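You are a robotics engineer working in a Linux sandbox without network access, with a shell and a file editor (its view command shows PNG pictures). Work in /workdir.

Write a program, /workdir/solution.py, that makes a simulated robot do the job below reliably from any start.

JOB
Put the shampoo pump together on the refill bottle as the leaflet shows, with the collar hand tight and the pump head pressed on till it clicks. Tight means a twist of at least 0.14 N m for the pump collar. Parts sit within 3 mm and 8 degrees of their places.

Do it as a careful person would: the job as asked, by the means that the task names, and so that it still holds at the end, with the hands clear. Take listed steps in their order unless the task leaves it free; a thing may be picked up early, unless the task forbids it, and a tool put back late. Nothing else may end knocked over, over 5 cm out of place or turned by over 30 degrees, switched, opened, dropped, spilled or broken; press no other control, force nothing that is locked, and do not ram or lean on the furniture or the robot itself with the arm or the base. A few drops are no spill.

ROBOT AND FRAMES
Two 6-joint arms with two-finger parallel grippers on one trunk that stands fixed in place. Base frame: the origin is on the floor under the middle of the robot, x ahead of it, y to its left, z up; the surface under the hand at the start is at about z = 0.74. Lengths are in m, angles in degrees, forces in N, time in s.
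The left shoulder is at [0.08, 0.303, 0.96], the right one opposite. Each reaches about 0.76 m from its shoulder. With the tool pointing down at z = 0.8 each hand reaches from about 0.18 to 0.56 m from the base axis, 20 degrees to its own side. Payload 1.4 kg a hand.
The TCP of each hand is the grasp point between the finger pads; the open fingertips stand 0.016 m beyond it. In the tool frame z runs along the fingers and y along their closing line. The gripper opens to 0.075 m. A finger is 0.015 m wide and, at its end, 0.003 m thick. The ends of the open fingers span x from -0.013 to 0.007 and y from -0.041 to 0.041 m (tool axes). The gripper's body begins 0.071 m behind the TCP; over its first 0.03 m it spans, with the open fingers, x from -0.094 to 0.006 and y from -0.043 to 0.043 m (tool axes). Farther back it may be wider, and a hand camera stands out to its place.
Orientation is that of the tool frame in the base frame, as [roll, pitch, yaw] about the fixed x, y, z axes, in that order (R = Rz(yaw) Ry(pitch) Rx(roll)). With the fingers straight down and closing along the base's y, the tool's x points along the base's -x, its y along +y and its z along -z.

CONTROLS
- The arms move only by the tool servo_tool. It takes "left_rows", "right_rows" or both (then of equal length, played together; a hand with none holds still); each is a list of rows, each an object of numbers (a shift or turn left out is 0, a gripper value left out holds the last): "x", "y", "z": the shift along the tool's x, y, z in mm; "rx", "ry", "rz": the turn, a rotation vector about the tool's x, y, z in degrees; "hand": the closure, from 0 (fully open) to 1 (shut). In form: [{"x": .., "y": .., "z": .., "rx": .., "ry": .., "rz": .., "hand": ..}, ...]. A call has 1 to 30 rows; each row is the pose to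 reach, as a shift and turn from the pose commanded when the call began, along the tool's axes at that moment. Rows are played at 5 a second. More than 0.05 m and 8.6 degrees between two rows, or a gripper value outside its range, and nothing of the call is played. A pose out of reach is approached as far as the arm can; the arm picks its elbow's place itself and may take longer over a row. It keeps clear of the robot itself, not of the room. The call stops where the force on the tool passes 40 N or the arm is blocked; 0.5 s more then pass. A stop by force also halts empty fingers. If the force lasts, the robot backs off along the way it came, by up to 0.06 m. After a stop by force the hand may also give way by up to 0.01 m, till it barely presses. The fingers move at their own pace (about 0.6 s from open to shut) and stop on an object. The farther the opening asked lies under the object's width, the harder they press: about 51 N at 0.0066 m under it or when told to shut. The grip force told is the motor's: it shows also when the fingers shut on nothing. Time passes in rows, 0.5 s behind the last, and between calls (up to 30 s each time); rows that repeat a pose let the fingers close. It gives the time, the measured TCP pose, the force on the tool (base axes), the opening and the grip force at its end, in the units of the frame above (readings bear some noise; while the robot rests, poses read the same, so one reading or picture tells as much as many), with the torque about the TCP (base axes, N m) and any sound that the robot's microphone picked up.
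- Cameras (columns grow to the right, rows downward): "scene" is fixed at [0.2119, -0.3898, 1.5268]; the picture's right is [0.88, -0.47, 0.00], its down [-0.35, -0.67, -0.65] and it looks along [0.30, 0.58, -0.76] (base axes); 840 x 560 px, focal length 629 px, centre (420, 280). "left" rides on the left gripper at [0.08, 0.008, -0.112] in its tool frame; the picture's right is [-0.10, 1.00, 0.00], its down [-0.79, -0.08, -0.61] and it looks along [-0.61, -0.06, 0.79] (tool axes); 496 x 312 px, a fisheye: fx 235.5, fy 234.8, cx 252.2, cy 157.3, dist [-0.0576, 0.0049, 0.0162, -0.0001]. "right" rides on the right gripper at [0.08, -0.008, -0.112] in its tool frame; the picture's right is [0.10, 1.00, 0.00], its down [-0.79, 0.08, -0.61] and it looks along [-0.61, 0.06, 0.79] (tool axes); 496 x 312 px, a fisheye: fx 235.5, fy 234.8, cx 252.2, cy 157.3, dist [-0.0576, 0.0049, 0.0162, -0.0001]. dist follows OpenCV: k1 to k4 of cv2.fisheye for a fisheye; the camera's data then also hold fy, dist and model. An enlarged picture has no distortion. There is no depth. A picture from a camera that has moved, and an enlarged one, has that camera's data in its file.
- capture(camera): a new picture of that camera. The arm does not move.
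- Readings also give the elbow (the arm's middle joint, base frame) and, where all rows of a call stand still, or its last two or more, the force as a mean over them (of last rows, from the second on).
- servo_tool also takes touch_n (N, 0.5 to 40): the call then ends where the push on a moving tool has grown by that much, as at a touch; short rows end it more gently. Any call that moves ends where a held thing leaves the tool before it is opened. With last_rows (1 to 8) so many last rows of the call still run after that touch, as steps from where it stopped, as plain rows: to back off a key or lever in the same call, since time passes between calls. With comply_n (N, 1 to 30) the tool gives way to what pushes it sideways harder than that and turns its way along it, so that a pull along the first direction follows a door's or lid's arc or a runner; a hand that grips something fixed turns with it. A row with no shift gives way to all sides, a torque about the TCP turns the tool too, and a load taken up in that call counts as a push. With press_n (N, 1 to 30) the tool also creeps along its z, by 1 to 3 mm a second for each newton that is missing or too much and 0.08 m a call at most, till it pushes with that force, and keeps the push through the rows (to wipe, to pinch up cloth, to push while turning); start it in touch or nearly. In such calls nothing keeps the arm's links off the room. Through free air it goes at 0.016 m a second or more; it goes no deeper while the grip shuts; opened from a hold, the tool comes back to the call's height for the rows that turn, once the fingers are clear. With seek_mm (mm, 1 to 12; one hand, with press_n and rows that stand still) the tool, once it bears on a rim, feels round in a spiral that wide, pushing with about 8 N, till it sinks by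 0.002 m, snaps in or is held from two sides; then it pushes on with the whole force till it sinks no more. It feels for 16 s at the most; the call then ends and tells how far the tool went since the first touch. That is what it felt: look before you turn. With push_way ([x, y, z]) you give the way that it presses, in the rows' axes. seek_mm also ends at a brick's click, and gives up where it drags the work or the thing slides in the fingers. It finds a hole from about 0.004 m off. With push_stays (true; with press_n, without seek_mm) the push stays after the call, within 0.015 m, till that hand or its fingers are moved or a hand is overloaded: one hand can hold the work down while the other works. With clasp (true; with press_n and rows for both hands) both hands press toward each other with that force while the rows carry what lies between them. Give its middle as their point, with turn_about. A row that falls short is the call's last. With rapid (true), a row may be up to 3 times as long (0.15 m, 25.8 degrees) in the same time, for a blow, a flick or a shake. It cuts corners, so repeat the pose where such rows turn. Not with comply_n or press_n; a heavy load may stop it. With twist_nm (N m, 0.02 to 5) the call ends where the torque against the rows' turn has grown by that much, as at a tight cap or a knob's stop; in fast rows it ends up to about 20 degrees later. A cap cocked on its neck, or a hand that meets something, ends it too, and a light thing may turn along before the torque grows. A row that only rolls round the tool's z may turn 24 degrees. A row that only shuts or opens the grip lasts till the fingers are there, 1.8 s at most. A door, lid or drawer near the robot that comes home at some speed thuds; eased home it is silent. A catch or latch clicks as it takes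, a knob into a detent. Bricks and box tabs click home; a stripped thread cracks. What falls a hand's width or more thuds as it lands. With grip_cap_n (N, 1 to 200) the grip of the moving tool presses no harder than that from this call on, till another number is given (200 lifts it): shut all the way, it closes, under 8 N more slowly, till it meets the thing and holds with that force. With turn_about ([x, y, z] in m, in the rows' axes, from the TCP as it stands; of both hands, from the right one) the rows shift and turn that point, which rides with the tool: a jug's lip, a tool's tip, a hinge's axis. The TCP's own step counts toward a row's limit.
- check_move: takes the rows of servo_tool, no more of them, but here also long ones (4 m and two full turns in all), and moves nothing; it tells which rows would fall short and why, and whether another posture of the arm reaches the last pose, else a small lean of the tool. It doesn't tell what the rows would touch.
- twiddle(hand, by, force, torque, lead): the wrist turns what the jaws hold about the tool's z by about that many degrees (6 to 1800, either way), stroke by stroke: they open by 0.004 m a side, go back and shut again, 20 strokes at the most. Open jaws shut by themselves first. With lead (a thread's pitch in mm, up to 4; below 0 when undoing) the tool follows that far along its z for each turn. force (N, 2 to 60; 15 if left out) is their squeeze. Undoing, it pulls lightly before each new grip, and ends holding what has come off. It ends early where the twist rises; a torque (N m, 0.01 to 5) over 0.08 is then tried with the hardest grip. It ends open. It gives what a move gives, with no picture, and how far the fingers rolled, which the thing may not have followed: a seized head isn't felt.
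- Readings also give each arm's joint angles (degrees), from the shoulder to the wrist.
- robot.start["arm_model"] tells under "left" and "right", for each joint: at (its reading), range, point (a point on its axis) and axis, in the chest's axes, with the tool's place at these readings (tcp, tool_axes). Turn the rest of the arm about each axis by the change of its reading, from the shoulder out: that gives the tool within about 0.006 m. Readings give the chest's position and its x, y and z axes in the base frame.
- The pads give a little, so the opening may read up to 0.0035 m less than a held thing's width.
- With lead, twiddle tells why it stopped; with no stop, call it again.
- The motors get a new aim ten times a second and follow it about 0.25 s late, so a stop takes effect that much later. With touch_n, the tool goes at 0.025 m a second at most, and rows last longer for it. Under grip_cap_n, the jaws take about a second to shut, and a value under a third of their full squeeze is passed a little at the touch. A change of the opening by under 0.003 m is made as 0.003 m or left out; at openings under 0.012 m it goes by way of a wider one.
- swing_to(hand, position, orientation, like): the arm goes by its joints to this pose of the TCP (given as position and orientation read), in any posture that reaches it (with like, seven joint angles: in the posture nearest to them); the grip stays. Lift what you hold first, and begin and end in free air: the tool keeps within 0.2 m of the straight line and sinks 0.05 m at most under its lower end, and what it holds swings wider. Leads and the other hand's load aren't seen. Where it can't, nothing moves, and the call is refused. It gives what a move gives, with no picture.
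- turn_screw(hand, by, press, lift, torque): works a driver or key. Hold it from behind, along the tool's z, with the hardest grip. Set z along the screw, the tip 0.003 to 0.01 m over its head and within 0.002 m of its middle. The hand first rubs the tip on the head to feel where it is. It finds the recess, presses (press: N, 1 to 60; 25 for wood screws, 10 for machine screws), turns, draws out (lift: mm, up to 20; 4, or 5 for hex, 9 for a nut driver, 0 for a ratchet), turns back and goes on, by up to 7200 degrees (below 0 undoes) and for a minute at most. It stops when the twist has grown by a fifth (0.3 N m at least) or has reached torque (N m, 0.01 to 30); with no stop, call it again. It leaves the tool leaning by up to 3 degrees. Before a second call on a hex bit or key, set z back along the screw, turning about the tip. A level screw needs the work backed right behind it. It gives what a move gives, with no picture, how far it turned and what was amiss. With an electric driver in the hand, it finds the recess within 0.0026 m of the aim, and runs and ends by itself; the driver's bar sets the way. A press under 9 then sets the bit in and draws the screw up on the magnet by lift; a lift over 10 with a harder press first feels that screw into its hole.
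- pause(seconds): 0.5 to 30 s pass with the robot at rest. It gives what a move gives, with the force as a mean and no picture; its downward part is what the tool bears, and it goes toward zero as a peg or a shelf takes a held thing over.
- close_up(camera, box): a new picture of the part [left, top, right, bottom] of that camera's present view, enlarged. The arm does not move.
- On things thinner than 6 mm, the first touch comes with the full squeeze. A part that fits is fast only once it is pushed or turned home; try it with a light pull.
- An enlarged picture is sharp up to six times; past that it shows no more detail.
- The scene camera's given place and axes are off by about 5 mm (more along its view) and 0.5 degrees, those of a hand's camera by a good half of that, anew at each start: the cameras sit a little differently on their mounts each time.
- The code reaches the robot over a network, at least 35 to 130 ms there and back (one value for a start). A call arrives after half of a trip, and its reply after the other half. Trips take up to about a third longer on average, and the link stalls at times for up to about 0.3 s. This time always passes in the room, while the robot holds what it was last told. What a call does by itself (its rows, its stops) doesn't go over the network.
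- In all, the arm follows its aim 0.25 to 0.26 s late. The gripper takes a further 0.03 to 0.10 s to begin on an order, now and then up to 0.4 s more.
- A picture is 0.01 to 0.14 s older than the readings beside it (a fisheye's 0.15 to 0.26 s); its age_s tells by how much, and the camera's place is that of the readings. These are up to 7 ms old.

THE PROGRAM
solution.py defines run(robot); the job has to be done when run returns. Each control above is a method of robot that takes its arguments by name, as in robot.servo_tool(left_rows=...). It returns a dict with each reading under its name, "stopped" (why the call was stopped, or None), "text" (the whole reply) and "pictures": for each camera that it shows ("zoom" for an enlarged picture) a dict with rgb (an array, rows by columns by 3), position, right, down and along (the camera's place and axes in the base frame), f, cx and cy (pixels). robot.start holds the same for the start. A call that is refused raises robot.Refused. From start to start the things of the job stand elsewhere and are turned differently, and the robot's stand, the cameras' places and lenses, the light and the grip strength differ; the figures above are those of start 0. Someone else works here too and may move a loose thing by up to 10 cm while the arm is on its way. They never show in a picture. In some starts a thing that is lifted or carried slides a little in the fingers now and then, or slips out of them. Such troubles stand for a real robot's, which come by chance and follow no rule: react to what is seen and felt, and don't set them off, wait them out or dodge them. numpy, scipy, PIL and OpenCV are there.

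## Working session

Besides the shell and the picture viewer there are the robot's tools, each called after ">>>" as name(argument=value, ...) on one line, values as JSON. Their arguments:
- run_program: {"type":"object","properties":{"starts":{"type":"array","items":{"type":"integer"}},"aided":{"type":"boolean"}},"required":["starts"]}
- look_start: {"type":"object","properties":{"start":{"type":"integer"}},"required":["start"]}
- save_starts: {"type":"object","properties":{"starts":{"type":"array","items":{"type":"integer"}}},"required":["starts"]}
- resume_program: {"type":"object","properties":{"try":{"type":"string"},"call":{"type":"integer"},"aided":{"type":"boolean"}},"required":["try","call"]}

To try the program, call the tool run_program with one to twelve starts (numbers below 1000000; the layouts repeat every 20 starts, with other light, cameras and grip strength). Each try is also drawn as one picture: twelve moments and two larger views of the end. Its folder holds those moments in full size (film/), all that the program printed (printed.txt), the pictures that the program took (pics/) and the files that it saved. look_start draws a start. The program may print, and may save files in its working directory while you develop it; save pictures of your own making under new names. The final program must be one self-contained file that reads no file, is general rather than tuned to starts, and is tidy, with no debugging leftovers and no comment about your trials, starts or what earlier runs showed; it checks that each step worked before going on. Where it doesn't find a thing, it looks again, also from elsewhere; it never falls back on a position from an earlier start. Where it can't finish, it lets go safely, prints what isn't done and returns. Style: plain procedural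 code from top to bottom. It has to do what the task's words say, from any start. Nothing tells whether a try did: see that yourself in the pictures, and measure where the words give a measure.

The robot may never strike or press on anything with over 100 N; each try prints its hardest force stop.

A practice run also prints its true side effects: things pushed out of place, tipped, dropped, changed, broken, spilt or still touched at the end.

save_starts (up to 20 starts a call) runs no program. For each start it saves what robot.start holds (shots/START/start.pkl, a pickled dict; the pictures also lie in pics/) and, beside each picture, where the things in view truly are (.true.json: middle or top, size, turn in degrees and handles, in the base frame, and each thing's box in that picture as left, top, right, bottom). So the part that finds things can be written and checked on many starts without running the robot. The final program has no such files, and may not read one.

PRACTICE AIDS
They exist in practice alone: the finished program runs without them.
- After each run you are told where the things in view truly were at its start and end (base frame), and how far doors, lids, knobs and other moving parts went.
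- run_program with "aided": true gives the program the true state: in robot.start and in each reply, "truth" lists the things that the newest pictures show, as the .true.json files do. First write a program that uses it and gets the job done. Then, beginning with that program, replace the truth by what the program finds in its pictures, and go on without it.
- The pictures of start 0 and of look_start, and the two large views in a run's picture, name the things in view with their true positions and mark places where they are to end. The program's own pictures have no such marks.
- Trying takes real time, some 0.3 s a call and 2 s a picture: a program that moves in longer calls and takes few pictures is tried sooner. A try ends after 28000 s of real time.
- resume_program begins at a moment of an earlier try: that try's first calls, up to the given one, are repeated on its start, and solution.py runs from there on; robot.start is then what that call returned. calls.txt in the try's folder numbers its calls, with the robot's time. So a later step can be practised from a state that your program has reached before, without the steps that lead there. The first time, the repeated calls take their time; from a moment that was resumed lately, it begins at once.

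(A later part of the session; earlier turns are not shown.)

View /workdir/runs/002_start0/pics/001_zoom.png

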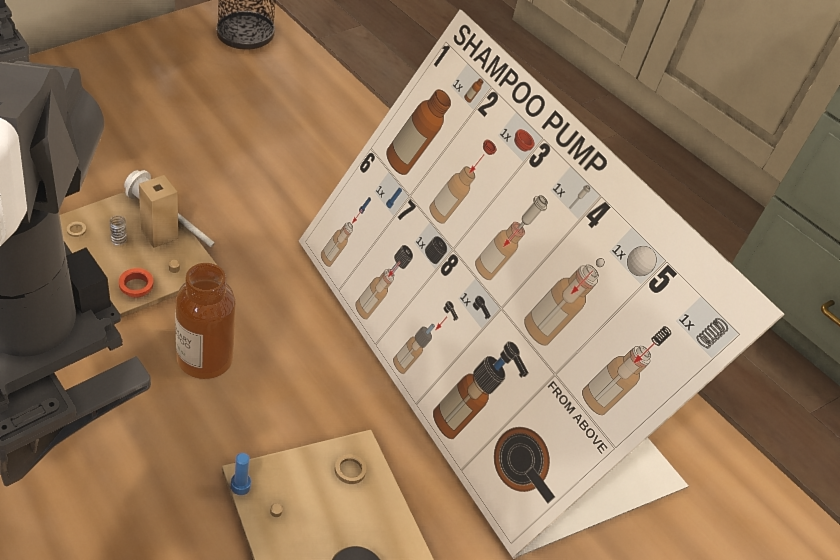

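View /workdir/runs/002_start0/pics/002_zoom.png

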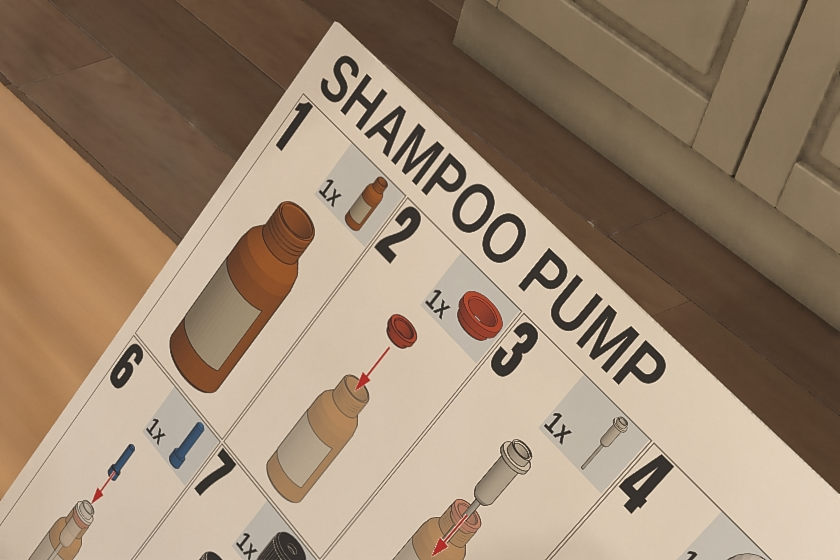

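View /workdir/runs/002_start0/pics/003_zoom.png

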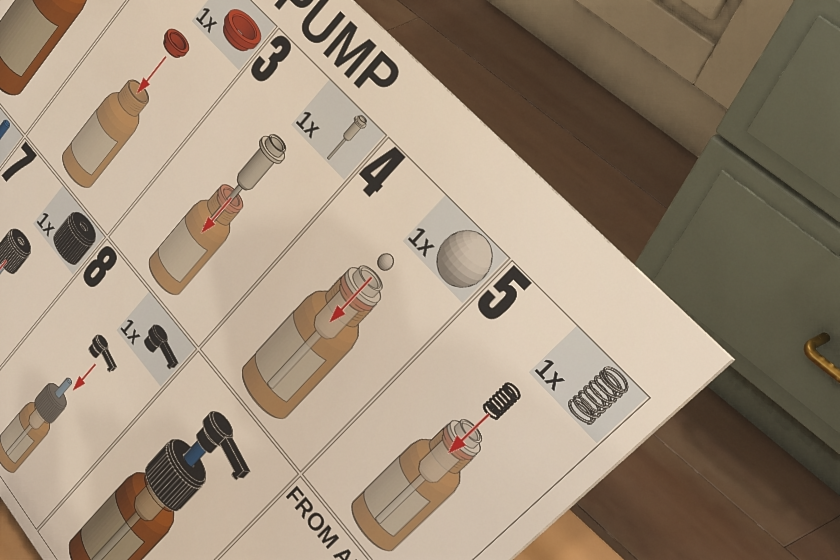

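View /workdir/runs/002_start0/pics/004_zoom.png

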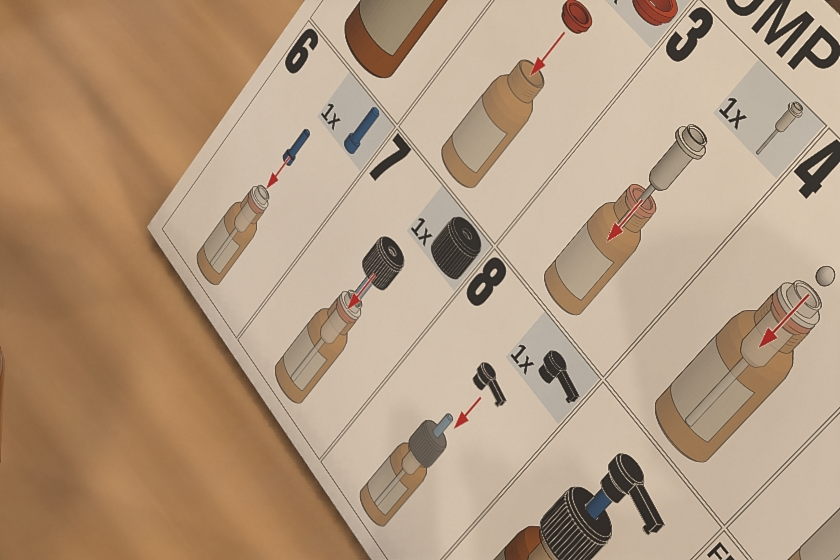

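View /workdir/runs/002_start0/pics/005_zoom.png

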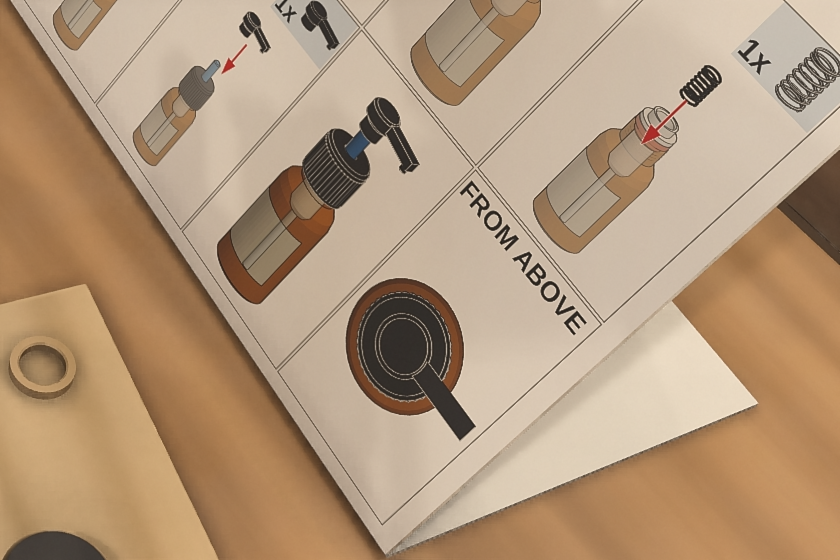

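View /workdir/runs/002_start0/pics/006_zoom.png

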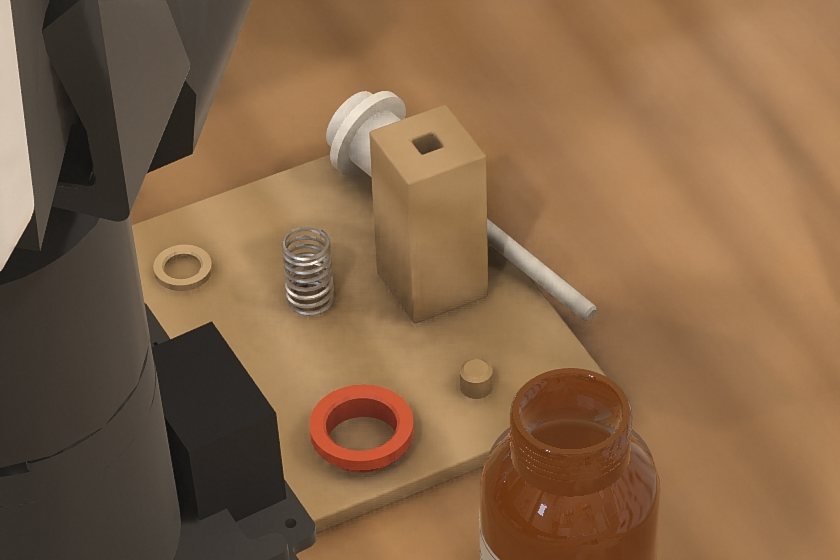

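View /workdir/runs/002_start0/pics/007_zoom.png

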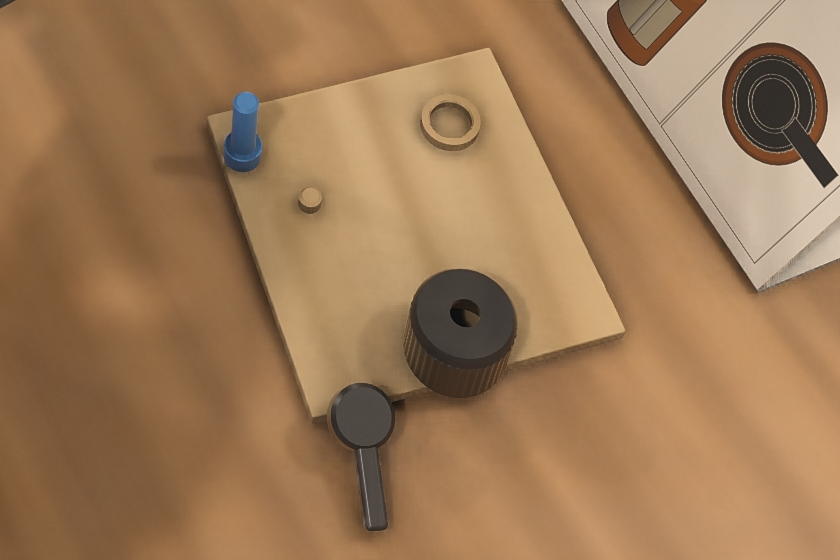

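View /workdir/runs/002_start0/pics/008_zoom.png

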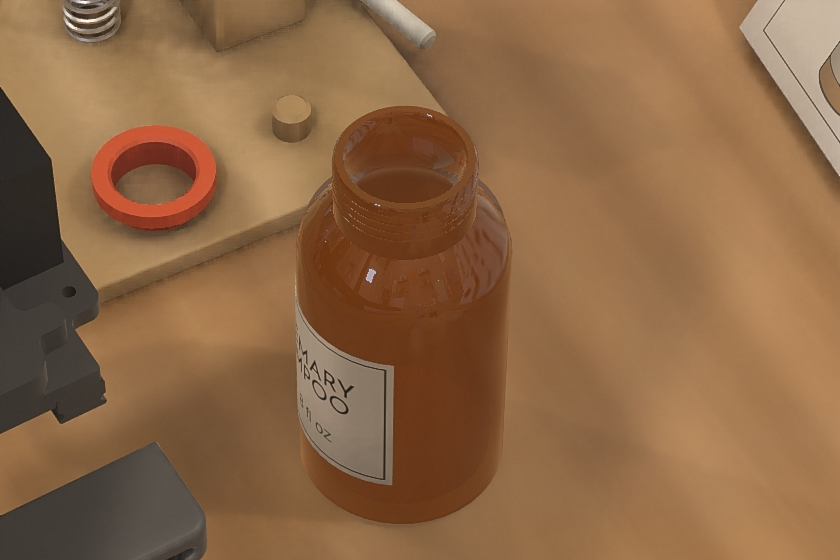

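```bash
cd /workdir; cat > survey.py <<'E'
import json,glob,pickle,numpy as np,cv2
T={}
for i in range(20):
    d={}
    for c in('scene','left','right'):
        for t in json.load(open(f'shots/{i}/pics/000_{c}.true.json'))['things']: d[t['name']]=t
    T[i]=d
for n in ['refill bottle','neck seal','pump barrel','valve ball','pump spring','piston','pump collar','pump head','valve board','plunger board']:
    print(n)
    for i in range(20):
        t=T[i].get(n)
        print('  ',i,None if t is None else (t['centre'],t['size'],t['yaw'],t['tilt'],t['foot_top_z']))
print(set(k for i in T for k in T[i]))
for i in range(20):
    s=pickle.load(open(f'shots/{i}/start.pkl','rb'))
    p=s['pictures']['scene']
    print(i,p['position'],p['along'],p['f'],s['left_position'],s['right_position'],s['chest position'],[ (s['pictures'][h]['f'],s['pictures'][h]['rgb'].shape) for h in('left','right')])
for g in range(5):
    ims=[pickle.load(open(f'shots/{i}/start.pkl','rb'))['pictures']['scene']['rgb'] for i in range(g*4,g*4+4)]
    cv2.imwrite(f'pics/sv{g}.png',np.vstack([np.hstack(ims[:2]),np.hstack(ims[2:])])[...,::-1])
E
python3 survey.py
```

```text
refill bottle
   0 ([0.518, 0.146, 0.801], [0.058, 0.058, 0.122], -103.0, 0, [0.74, 0.862])
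   1 ([0.527, -0.008, 0.801], [0.058, 0.058, 0.122], -68.0, 0, [0.74, 0.862])
   2 ([0.51, 0.134, 0.801], [0.058, 0.058, 0.122], -100.0, 0, [0.74, 0.862])
   3 ([0.508, 0.17, 0.801], [0.058, 0.058, 0.122], -77.0, 0, [0.74, 0.862])
   4 ([0.522, 0.06, 0.801], [0.058, 0.058, 0.122], -95.0, 0, [0.74, 0.862])
   5 ([0.541, 0.098, 0.801], [0.058, 0.058, 0.122], -77.0, 0, [0.74, 0.862])
   6 ([0.5, 0.042, 0.801], [0.058, 0.058, 0.122], -106.0, 0, [0.74, 0.862])
   7 ([0.501, 0.165, 0.801], [0.058, 0.058, 0.122], -109.0, 0, [0.74, 0.862])
   8 ([0.516, 0.117, 0.801], [0.058, 0.058, 0.122], -96.0, 0, [0.74, 0.862])
   9 ([0.527, -0.042, 0.801], [0.058, 0.058, 0.122], -100.0, 0, [0.74, 0.862])
   10 ([0.506, 0.051, 0.801], [0.058, 0.058, 0.122], -58.0, 0, [0.74, 0.862])
   11 ([0.518, -0.011, 0.801], [0.058, 0.058, 0.122], -87.0, 0, [0.74, 0.862])
   12 ([0.524, 0.055, 0.801], [0.058, 0.058, 0.122], -60.0, 0, [0.74, 0.862])
   13 ([0.516, 0.012, 0.801], [0.058, 0.058, 0.122], -75.0, 0, [0.74, 0.862])
   14 ([0.523, -0.063, 0.801], [0.058, 0.058, 0.122], -84.0, 0, [0.74, 0.862])
   15 ([0.52, 0.043, 0.801], [0.058, 0.058, 0.122], -50.0, 0, [0.74, 0.862])
   16 ([0.532, 0.034, 0.801], [0.058, 0.058, 0.122], -83.0, 0, [0.74, 0.862])
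   17 ([0.54, 0.058, 0.801], [0.058, 0.058, 0.122], -108.0, 0, [0.74, 0.862])
   18 ([0.529, 0.012, 0.801], [0.058, 0.058, 0.122], -90.0, 0, [0.74, 0.862])
   19 ([0.515, 0.089, 0.801], [0.058, 0.058, 0.122], -54.0, 0, [0.74, 0.862])
neck seal
   0 ([0.496, 0.26, 0.753], [0.037, 0.037, 0.011], 87.0, 0, [0.748, 0.759])
   1 ([0.577, 0.255, 0.75], [0.037, 0.037, 0.011], 115.0, 20, [0.736, 0.764])
   2 ([0.563, 0.378, 0.753], [0.037, 0.037, 0.011], -23.0, 0, [0.748, 0.759])
   3 ([0.443, 0.34, 0.753], [0.037, 0.037, 0.011], -94.0, 0, [0.748, 0.759])
   4 ([0.512, 0.2, 0.753], [0.037, 0.037, 0.011], 0.0, 0, [0.748, 0.759])
   5 ([0.443, 0.235, 0.753], [0.037, 0.037, 0.011], -134.0, 0, [0.748, 0.759])
   6 ([0.556, 0.18, 0.753], [0.037, 0.037, 0.011], 109.0, 0, [0.748, 0.759])
   7 ([0.43, 0.286, 0.75], [0.037, 0.037, 0.011], 168.0, 22, [0.737, 0.764])
   8 ([0.437, 0.197, 0.746], [0.037, 0.037, 0.011], 12.0, 4, [0.739, 0.754])
   9 ([0.537, 0.243, 0.753], [0.037, 0.037, 0.011], -133.0, 0, [0.748, 0.759])
   10 ([0.581, 0.336, 0.753], [0.037, 0.037, 0.011], 35.0, 0, [0.748, 0.759])
   11 ([0.494, 0.141, 0.753], [0.037, 0.037, 0.011], -107.0, 0, [0.748, 0.759])
   12 ([0.515, 0.157, 0.753], [0.037, 0.037, 0.011], -58.0, 0, [0.748, 0.759])
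   13 ([0.562, 0.268, 0.745], [0.037, 0.037, 0.011], -91.0, 0, [0.74, 0.751])
   14 ([0.456, 0.116, 0.753], [0.037, 0.037, 0.011], 83.0, 0, [0.748, 0.759])
   15 ([0.496, 0.143, 0.753], [0.037, 0.037, 0.011], -165.0, 0, [0.748, 0.759])
   16 ([0.426, 0.204, 0.745], [0.037, 0.037, 0.011], -90.0, 0, [0.74, 0.751])
   17 ([0.495, 0.142, 0.753], [0.037, 0.037, 0.011], 51.0, 0, [0.748, 0.759])
   18 ([0.428, 0.159, 0.75], [0.037, 0.037, 0.011], -121.0, 19, [0.736, 0.763])
   19 ([0.457, 0.205, 0.753], [0.037, 0.037, 0.011], 33.0, 0, [0.748, 0.759])
pump barrel
   0 ([0.58, 0.337, 0.759], [0.037, 0.035, 0.131], -163.0, 83, [0.733, 0.784])
   1 ([0.447, 0.221, 0.761], [0.037, 0.035, 0.131], -29.0, 93, [0.732, 0.789])
   2 ([0.474, 0.208, 0.751], [0.037, 0.035, 0.131], 80.0, 83, [0.721, 0.782])
   3 ([0.59, 0.421, 0.755], [0.037, 0.035, 0.131], 64.0, 87, [0.734, 0.776])
   4 ([0.627, 0.231, 0.751], [0.037, 0.035, 0.131], -38.0, 83, [0.718, 0.785])
   5 ([0.539, 0.262, 0.759], [0.037, 0.035, 0.131], -89.0, 83, [0.733, 0.784])
   6 ([0.566, 0.26, 0.759], [0.037, 0.035, 0.131], -58.0, 83, [0.734, 0.784])
   7 ([0.536, 0.4, 0.76], [0.037, 0.035, 0.131], 75.0, 90, [0.742, 0.777])
   8 ([0.519, 0.259, 0.759], [0.037, 0.035, 0.131], -58.0, 83, [0.727, 0.792])
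   9 ([0.495, 0.106, 0.759], [0.037, 0.035, 0.131], -152.0, 83, [0.733, 0.784])
   10 ([0.511, 0.236, 0.763], [0.037, 0.035, 0.131], -120.0, 88, [0.743, 0.783])
   11 ([0.545, 0.238, 0.759], [0.037, 0.035, 0.131], -68.0, 83, [0.733, 0.784])
   12 ([0.55, 0.302, 0.755], [0.037, 0.035, 0.131], 134.0, 87, [0.734, 0.776])
   13 ([0.541, 0.055, 0.751], [0.037, 0.035, 0.131], 99.0, 83, [0.719, 0.784])
   14 ([0.592, 0.066, 0.751], [0.037, 0.035, 0.131], 142.0, 83, [0.719, 0.784])
   15 ([0.461, 0.208, 0.76], [0.037, 0.035, 0.131], -135.0, 90, [0.742, 0.777])
   16 ([0.564, 0.291, 0.759], [0.037, 0.035, 0.131], -38.0, 83, [0.733, 0.784])
   17 ([0.558, 0.312, 0.758], [0.037, 0.035, 0.131], 29.0, 83, [0.727, 0.79])
   18 ([0.558, 0.237, 0.759], [0.037, 0.035, 0.131], -41.0, 83, [0.733, 0.784])
   19 ([0.542, 0.344, 0.76], [0.037, 0.035, 0.131], -126.0, 93, [0.739, 0.782])
valve ball
   0 None
   1 ([0.463, 0.32, 0.746], [0.013, 0.013, 0.013], -110.0, 0, [0.74, 0.753])
   2 ([0.429, 0.33, 0.746], [0.013, 0.013, 0.013], -141.0, 0, [0.74, 0.753])
   3 ([0.482, 0.495, 0.746], [0.013, 0.013, 0.013], 47.0, 0, [0.74, 0.753])
   4 ([0.48, 0.295, 0.754], [0.013, 0.013, 0.013], 83.0, 0, [0.748, 0.761])
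   5 ([0.457, 0.4, 0.746], [0.013, 0.013, 0.013], 128.0, 0, [0.74, 0.753])
   6 ([0.46, 0.387, 0.746], [0.013, 0.013, 0.013], -179.0, 0, [0.74, 0.753])
   7 ([0.367, 0.339, 0.746], [0.013, 0.013, 0.013], -40.0, 0, [0.74, 0.753])
   8 ([0.501, 0.383, 0.746], [0.013, 0.013, 0.013], 112.0, 0, [0.74, 0.753])
   9 None
   10 ([0.369, 0.294, 0.746], [0.013, 0.013, 0.013], -178.0, 0, [0.74, 0.753])
   11 ([0.432, 0.314, 0.746], [0.013, 0.013, 0.013], 45.0, 0, [0.74, 0.753])
   12 None
   13 ([0.5, 0.173, 0.754], [0.013, 0.013, 0.013], 147.0, 0, [0.748, 0.761])
   14 ([0.483, 0.195, 0.754], [0.013, 0.013, 0.013], -113.0, 0, [0.748, 0.761])
   15 ([0.418, 0.351, 0.746], [0.013, 0.013, 0.013], -56.0, 0, [0.74, 0.753])
   16 None
   17 ([0.391, 0.333, 0.746], [0.013, 0.013, 0.013], 123.0, 0, [0.74, 0.753])
   18 ([0.503, 0.287, 0.746], [0.013, 0.013, 0.013], -92.0, 0, [0.74, 0.753])
   19 ([0.443, 0.431, 0.746], [0.013, 0.013, 0.013], 125.0, 0, [0.74, 0.753])
pump spring
   0 ([0.511, 0.335, 0.763], [0.018, 0.017, 0.03], 21.0, 0, [0.748, 0.778])
   1 ([0.508, 0.236, 0.763], [0.018, 0.017, 0.03], -7.0, 0, [0.748, 0.778])
   2 ([0.515, 0.364, 0.763], [0.018, 0.017, 0.03], -13.0, 0, [0.748, 0.778])
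   3 ([0.542, 0.472, 0.749], [0.018, 0.017, 0.03], -1.0, 90, [0.736, 0.761])
   4 ([0.428, 0.222, 0.755], [0.018, 0.017, 0.03], -15.0, 0, [0.74, 0.77])
   5 ([0.586, 0.356, 0.763], [0.018, 0.017, 0.03], 53.0, 0, [0.748, 0.778])
   6 ([0.567, 0.311, 0.763], [0.018, 0.017, 0.03], -113.0, 0, [0.748, 0.778])
   7 ([0.605, 0.318, 0.749], [0.018, 0.017, 0.03], -78.0, 90, [0.737, 0.76])
   8 ([0.468, 0.276, 0.757], [0.018, 0.017, 0.03], -115.0, 90, [0.745, 0.768])
   9 None
   10 ([0.509, 0.333, 0.763], [0.018, 0.017, 0.03], 11.0, 0, [0.748, 0.778])
   11 ([0.442, 0.097, 0.763], [0.018, 0.017, 0.03], -74.0, 0, [0.748, 0.778])
   12 ([0.595, 0.278, 0.763], [0.018, 0.017, 0.03], -175.0, 0, [0.748, 0.778])
   13 ([0.465, 0.141, 0.763], [0.018, 0.017, 0.03], -58.0, 0, [0.748, 0.778])
   14 ([0.509, 0.238, 0.763], [0.018, 0.017, 0.03], -94.0, 0, [0.748, 0.778])
   15 ([0.53, 0.317, 0.755], [0.018, 0.017, 0.03], -157.0, 0, [0.74, 0.77])
   16 ([0.494, 0.14, 0.763], [0.018, 0.017, 0.03], -104.0, 0, [0.748, 0.778])
   17 ([0.431, 0.181, 0.755], [0.018, 0.017, 0.03], 92.0, 0, [0.74, 0.77])
   18 ([0.45, 0.107, 0.763], [0.018, 0.017, 0.03], -60.0, 0, [0.748, 0.778])
   19 ([0.576, 0.214, 0.763], [0.018, 0.017, 0.03], -150.0, 0, [0.748, 0.778])
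piston
   0 ([0.471, -0.007, 0.773], [0.018, 0.018, 0.05], -134.0, 0, [0.748, 0.798])
   1 ([0.568, -0.323, 0.748], [0.018, 0.018, 0.05], -176.0, 95, [0.733, 0.763])
   2 ([0.437, -0.017, 0.773], [0.018, 0.018, 0.05], -1.0, 0, [0.748, 0.798])
   3 ([0.57, -0.026, 0.773], [0.018, 0.018, 0.05], 110.0, 0, [0.748, 0.798])
   4 ([0.573, -0.097, 0.773], [0.018, 0.018, 0.05], -84.0, 0, [0.748, 0.798])
   5 ([0.451, -0.04, 0.773], [0.018, 0.018, 0.05], 3.0, 0, [0.748, 0.798])
   6 ([0.567, -0.247, 0.765], [0.018, 0.018, 0.05], 162.0, 0, [0.74, 0.79])
   7 ([0.453, -0.094, 0.773], [0.018, 0.018, 0.05], -104.0, 0, [0.748, 0.798])
   8 ([0.439, -0.15, 0.773], [0.018, 0.018, 0.05], -86.0, 0, [0.748, 0.798])
   9 ([0.473, -0.282, 0.773], [0.018, 0.018, 0.05], -152.0, 0, [0.748, 0.798])
   10 ([0.558, -0.118, 0.773], [0.018, 0.018, 0.05], 128.0, 0, [0.748, 0.798])
   11 ([0.471, -0.274, 0.748], [0.018, 0.018, 0.05], 174.0, 95, [0.735, 0.761])
   12 ([0.599, -0.072, 0.765], [0.018, 0.018, 0.05], 58.0, 0, [0.74, 0.79])
   13 ([0.465, -0.294, 0.773], [0.018, 0.018, 0.05], -48.0, 0, [0.748, 0.798])
   14 ([0.564, -0.204, 0.773], [0.018, 0.018, 0.05], 141.0, 0, [0.748, 0.798])
   15 ([0.449, -0.187, 0.773], [0.018, 0.018, 0.05], -19.0, 0, [0.748, 0.798])
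   16 ([0.451, -0.23, 0.773], [0.018, 0.018, 0.05], 40.0, 0, [0.748, 0.798])
   17 ([0.46, -0.233, 0.773], [0.018, 0.018, 0.05], 72.0, 0, [0.748, 0.798])
   18 ([0.519, -0.268, 0.773], [0.018, 0.018, 0.05], 12.0, 0, [0.748, 0.798])
   19 ([0.578, -0.094, 0.773], [0.018, 0.018, 0.05], -69.0, 0, [0.748, 0.798])
pump collar
   0 ([0.505, -0.138, 0.766], [0.046, 0.046, 0.036], 87.0, 0, [0.748, 0.783])
   1 ([0.568, -0.221, 0.766], [0.046, 0.046, 0.036], 81.0, 0, [0.748, 0.783])
   2 ([0.594, -0.086, 0.764], [0.046, 0.046, 0.036], -118.0, 18, [0.737, 0.79])
   3 ([0.491, -0.059, 0.766], [0.046, 0.046, 0.036], -10.0, 0, [0.748, 0.783])
   4 ([0.464, -0.197, 0.763], [0.046, 0.046, 0.036], 166.0, 14, [0.739, 0.786])
   5 ([0.529, -0.19, 0.766], [0.046, 0.046, 0.036], -126.0, 0, [0.748, 0.783])
   6 ([0.427, -0.122, 0.763], [0.046, 0.046, 0.036], -6.0, 15, [0.739, 0.787])
   7 ([0.511, -0.113, 0.766], [0.046, 0.046, 0.036], 111.0, 0, [0.748, 0.783])
   8 ([0.572, -0.034, 0.763], [0.046, 0.046, 0.036], 179.0, 16, [0.737, 0.789])
   9 ([0.571, -0.272, 0.764], [0.046, 0.046, 0.036], 81.0, 17, [0.737, 0.79])
   10 ([0.539, -0.191, 0.764], [0.046, 0.046, 0.036], 74.0, 18, [0.739, 0.789])
   11 ([0.529, -0.187, 0.766], [0.046, 0.046, 0.036], 100.0, 0, [0.748, 0.783])
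   12 ([0.46, -0.253, 0.762], [0.046, 0.046, 0.036], 180.0, 12, [0.74, 0.785])
   13 ([0.596, -0.194, 0.763], [0.046, 0.046, 0.036], -72.0, 16, [0.738, 0.789])
   14 ([0.511, -0.285, 0.766], [0.046, 0.046, 0.036], 98.0, 0, [0.748, 0.783])
   15 ([0.481, -0.104, 0.766], [0.046, 0.046, 0.036], 122.0, 0, [0.748, 0.783])
   16 ([0.548, -0.249, 0.763], [0.046, 0.046, 0.036], -14.0, 15, [0.739, 0.787])
   17 ([0.57, -0.079, 0.766], [0.046, 0.046, 0.036], -125.0, 2, [0.747, 0.784])
   18 ([0.439, -0.203, 0.766], [0.046, 0.046, 0.036], 77.0, 0, [0.748, 0.783])
   19 ([0.48, -0.201, 0.763], [0.046, 0.046, 0.036], 155.0, 15, [0.738, 0.788])
pump head
   0 ([0.441, -0.161, 0.752], [0.06, 0.028, 0.024], -112.0, 21, [0.729, 0.774])
   1 ([0.528, -0.147, 0.76], [0.06, 0.028, 0.024], -36.0, 0, [0.748, 0.772])
   2 ([0.463, -0.119, 0.76], [0.06, 0.028, 0.024], 115.0, 0, [0.748, 0.772])
   3 ([0.459, 0.044, 0.76], [0.06, 0.028, 0.024], -26.0, 0, [0.748, 0.772])
   4 ([0.495, -0.133, 0.76], [0.06, 0.028, 0.024], -170.0, 0, [0.748, 0.772])
   5 ([0.523, -0.059, 0.76], [0.06, 0.028, 0.024], 118.0, 0, [0.748, 0.772])
   6 ([0.582, -0.082, 0.76], [0.06, 0.028, 0.024], -14.0, 0, [0.748, 0.772])
   7 ([0.591, 0.004, 0.76], [0.06, 0.028, 0.024], 161.0, 0, [0.748, 0.772])
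   8 ([0.489, -0.193, 0.76], [0.06, 0.028, 0.024], -71.0, 0, [0.748, 0.772])
   9 ([0.452, -0.131, 0.76], [0.06, 0.028, 0.024], 158.0, 0, [0.748, 0.772])
   10 ([0.437, -0.062, 0.76], [0.06, 0.028, 0.024], -134.0, 0, [0.748, 0.772])
   11 ([0.58, -0.321, 0.752], [0.06, 0.028, 0.024], -150.0, 180, [0.74, 0.764])
   12 ([0.513, -0.096, 0.76], [0.06, 0.028, 0.024], 22.0, 0, [0.748, 0.772])
   13 ([0.477, -0.182, 0.76], [0.06, 0.028, 0.024], -51.0, 0, [0.748, 0.772])
   14 ([0.502, -0.2, 0.76], [0.06, 0.028, 0.024], 49.0, 0, [0.748, 0.772])
   15 ([0.461, -0.26, 0.751], [0.06, 0.028, 0.024], -70.0, 22, [0.728, 0.775])
   16 ([0.479, -0.098, 0.76], [0.06, 0.028, 0.024], -102.0, 0, [0.748, 0.772])
   17 ([0.509, -0.111, 0.76], [0.06, 0.028, 0.024], 95.0, 0, [0.748, 0.772])
   18 ([0.583, -0.124, 0.752], [0.06, 0.028, 0.024], -174.0, 0, [0.74, 0.764])
   19 ([0.461, -0.05, 0.76], [0.06, 0.028, 0.024], -125.0, 0, [0.748, 0.772])
valve board
   0 ([0.515, 0.32, 0.78], [0.17, 0.15, 0.08], -90.0, 0, [0.74, 0.82])
   1 None
   2 None
   3 ([0.515, 0.37, 0.78], [0.17, 0.15, 0.08], -90.0, 0, [0.74, 0.82])
   4 ([0.515, 0.27, 0.78], [0.17, 0.15, 0.08], -90.0, 0, [0.74, 0.82])
   5 ([0.518, 0.283, 0.78], [0.17, 0.15, 0.08], -90.0, 0, [0.74, 0.82])
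   6 ([0.552, 0.233, 0.78], [0.17, 0.15, 0.08], -83.0, 0, [0.74, 0.82])
   7 ([0.512, 0.313, 0.78], [0.17, 0.15, 0.08], -87.0, 0, [0.74, 0.82])
   8 ([0.533, 0.263, 0.78], [0.17, 0.15, 0.08], -95.0, 0, [0.74, 0.82])
   9 None
   10 ([0.515, 0.27, 0.78], [0.17, 0.15, 0.08], -90.0, 0, [0.74, 0.82])
   11 ([0.515, 0.17, 0.78], [0.17, 0.15, 0.08], -90.0, 0, [0.74, 0.82])
   12 ([0.529, 0.215, 0.78], [0.17, 0.15, 0.08], -92.0, 0, [0.74, 0.82])
   13 ([0.514, 0.157, 0.78], [0.17, 0.15, 0.08], -96.0, 0, [0.74, 0.82])
   14 None
   15 ([0.515, 0.22, 0.78], [0.17, 0.15, 0.08], -90.0, 0, [0.74, 0.82])
   16 ([0.528, 0.207, 0.78], [0.17, 0.15, 0.08], -86.0, 0, [0.74, 0.82])
   17 ([0.523, 0.222, 0.78], [0.17, 0.15, 0.08], -86.0, 0, [0.74, 0.82])
   18 ([0.515, 0.17, 0.78], [0.17, 0.15, 0.08], -90.0, 0, [0.74, 0.82])
   19 ([0.526, 0.27, 0.78], [0.17, 0.15, 0.08], -92.0, 0, [0.74, 0.82])
plunger board
   0 ([0.523, -0.073, 0.748], [0.16, 0.15, 0.016], -103.0, 0, [0.74, 0.756])
   1 ([0.525, -0.202, 0.748], [0.16, 0.15, 0.016], -94.0, 0, [0.74, 0.756])
   2 None
   3 None
   4 ([0.518, -0.102, 0.748], [0.16, 0.15, 0.016], -90.0, 0, [0.74, 0.756])
   5 ([0.509, -0.121, 0.748], [0.16, 0.15, 0.016], -99.0, 0, [0.74, 0.756])
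   6 ([0.515, -0.155, 0.748], [0.16, 0.15, 0.016], -90.0, 0, [0.74, 0.756])
   7 None
   8 ([0.506, -0.11, 0.748], [0.16, 0.15, 0.016], -86.0, 0, [0.74, 0.756])
   9 ([0.501, -0.199, 0.748], [0.16, 0.15, 0.016], -82.0, 0, [0.74, 0.756])
   10 None
   11 ([0.512, -0.161, 0.748], [0.16, 0.15, 0.016], -96.0, 0, [0.74, 0.756])
   12 ([0.506, -0.152, 0.748], [0.16, 0.15, 0.016], -87.0, 0, [0.74, 0.756])
   13 ([0.505, -0.236, 0.748], [0.16, 0.15, 0.016], -96.0, 0, [0.74, 0.756])
   14 None
   15 ([0.515, -0.155, 0.748], [0.16, 0.15, 0.016], -90.0, 0, [0.74, 0.756])
   16 ([0.515, -0.155, 0.748], [0.16, 0.15, 0.016], -90.0, 0, [0.74, 0.756])
   17 ([0.515, -0.155, 0.748], [0.16, 0.15, 0.016], -90.0, 0, [0.74, 0.756])
   18 ([0.515, -0.211, 0.748], [0.16, 0.15, 0.016], -77.0, 0, [0.74, 0.756])
   19 None
{'pump collar', 'piston', 'pump head', 'pump barrel', 'neck seal', 'plunger board', 'pump spring', 'valve ball', 'refill bottle', 'valve board'}
0 [ 0.2119 -0.3898  1.5268] [ 0.3045  0.5756 -0.7589] 628.7 [0.3276, 0.3427, 0.9989] [0.2709, -0.0235, 0.9995] [0.0002, 0.0003, 0.9601] [(235.5, (312, 496, 3)), (235.5, (312, 496, 3))]
1 [0.2293 0.0653 1.8669] [ 0.1309 -0.1531 -0.9795] 635.0 [0.2537, 0.4738, 0.9976] [0.2712, -0.4502, 0.9961] [-0.0001, -0.0001, 0.9599] [(235.5, (312, 496, 3)), (235.5, (312, 496, 3))]
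2 [ 0.1846 -0.5065  1.6793] [ 0.1921  0.5248 -0.8293] 562.6 [0.2051, 0.5189, 0.9973] [0.3014, -0.3934, 0.9958] [0.0001, -0.0, 0.9601] [(235.5, (312, 496, 3)), (235.5, (312, 496, 3))]
3 [0.1465 0.7685 1.4521] [ 0.3498 -0.6469 -0.6776] 672.6 [0.275, 0.2784, 1.0205] [0.3107, -0.3701, 0.9968] [-0.0, 0.0001, 0.9601] [(235.5, (312, 496, 3)), (235.5, (312, 496, 3))]
4 [0.1558 0.7776 1.2404] [ 0.3919 -0.8264 -0.4043] 751.6 [0.2823, 0.1788, 0.9984] [0.2832, -0.4339, 0.9971] [-0.0, -0.0001, 0.9601] [(235.5, (312, 496, 3)), (235.5, (312, 496, 3))]
5 [0.0488 0.7827 1.107 ] [ 0.5034 -0.8189 -0.2757] 685.4 [0.3411, 0.2466, 0.9993] [0.2947, -0.4138, 0.9957] [0.0, 0.0001, 0.9599] [(235.5, (312, 496, 3)), (235.5, (312, 496, 3))]
6 [ 0.0101 -0.7649  1.671 ] [ 0.4289  0.6443 -0.6332] 769.3 [0.3087, 0.2474, 0.9984] [0.2661, -0.0643, 0.9993] [0.0001, -0.0, 0.9602] [(235.5, (312, 496, 3)), (235.5, (312, 496, 3))]
7 [ 0.1626 -0.475   1.6189] [ 0.2733  0.5227 -0.8075] 523.1 [0.3355, 0.287, 0.9987] [0.3043, -0.3879, 0.9978] [-0.0001, -0.0, 0.96] [(235.5, (312, 496, 3)), (235.5, (312, 496, 3))]
8 [ 0.1171 -0.4223  1.6452] [ 0.3581  0.5447 -0.7584] 718.7 [0.3169, 0.2345, 1.0305] [0.3012, -0.4022, 0.9968] [0.0001, 0.0001, 0.96] [(235.5, (312, 496, 3)), (235.5, (312, 496, 3))]
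9 [ 0.1564 -1.3377  1.7868] [ 0.2127  0.8063 -0.5519] 769.3 [0.2595, 0.4628, 0.9978] [0.2562, -0.0977, 1.0253] [-0.0, 0.0, 0.9599] [(235.5, (312, 496, 3)), (235.5, (312, 496, 3))]
10 [ 0.2339 -0.2347  1.7696] [ 0.2192  0.3362 -0.9159] 728.8 [0.3172, 0.236, 0.9985] [0.2904, -0.4209, 0.9959] [0.0001, 0.0, 0.96] [(235.5, (312, 496, 3)), (235.5, (312, 496, 3))]
11 [0.1216 0.5443 1.4899] [ 0.4478 -0.538  -0.7141] 680.7 [0.2571, 0.0957, 0.9989] [0.2703, -0.4533, 1.024] [-0.0001, -0.0, 0.9601] [(235.5, (312, 496, 3)), (235.5, (312, 496, 3))]
12 [ 0.1558 -0.4619  1.5762] [ 0.3842  0.514  -0.7669] 648.1 [0.233, 0.4935, 1.0241] [0.2686, -0.0419, 1.0] [-0.0002, 0.0001, 0.9601] [(235.5, (312, 496, 3)), (235.5, (312, 496, 3))]
13 [ 0.2359 -0.2231  1.7246] [ 0.274   0.1979 -0.9411] 769.3 [0.3018, 0.1403, 0.9995] [0.2986, -0.1476, 0.9993] [-0.0001, -0.0002, 0.9599] [(235.5, (312, 496, 3)), (235.5, (312, 496, 3))]
14 [0.0524 0.4595 1.672 ] [ 0.3341 -0.4334 -0.837 ] 566.9 [0.2702, 0.4562, 0.9974] [0.2563, -0.4687, 1.0282] [0.0001, 0.0001, 0.9598] [(235.5, (312, 496, 3)), (235.5, (312, 496, 3))]
15 [ 0.221  -0.6536  1.3494] [ 0.2684  0.7758 -0.571 ] 643.8 [0.3259, 0.2218, 0.9989] [0.2671, -0.0518, 1.0002] [0.0002, 0.0, 0.9601] [(235.5, (312, 496, 3)), (235.5, (312, 496, 3))]
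16 [ 0.2298 -0.259   1.7679] [ 0.2379  0.2873 -0.9278] 665.2 [0.2958, 0.1582, 0.9989] [0.2762, -0.4426, 0.997] [0.0, -0.0001, 0.9601] [(235.5, (312, 496, 3)), (235.5, (312, 496, 3))]
17 [0.1446 0.6999 1.3407] [ 0.3804 -0.7299 -0.5679] 632.9 [0.2814, 0.1801, 0.9987] [0.2658, -0.066, 0.9994] [0.0001, -0.0001, 0.9601] [(235.5, (312, 496, 3)), (235.5, (312, 496, 3))]
18 [ 0.3611 -0.5727  1.4992] [ 0.1163  0.6656 -0.7372] 666.8 [0.3046, 0.1344, 0.9993] [0.3094, -0.1212, 0.9996] [-0.0, 0.0, 0.9601] [(235.5, (312, 496, 3)), (235.5, (312, 496, 3))]
19 [-0.0614 -0.3671  1.5934] [ 0.5469  0.4476 -0.7075] 769.3 [0.3042, 0.2508, 0.9984] [0.2937, -0.4175, 0.9959] [-0.0003, 0.0, 0.9598] [(235.5, (312, 496, 3)), (235.5, (312, 496, 3))]
```

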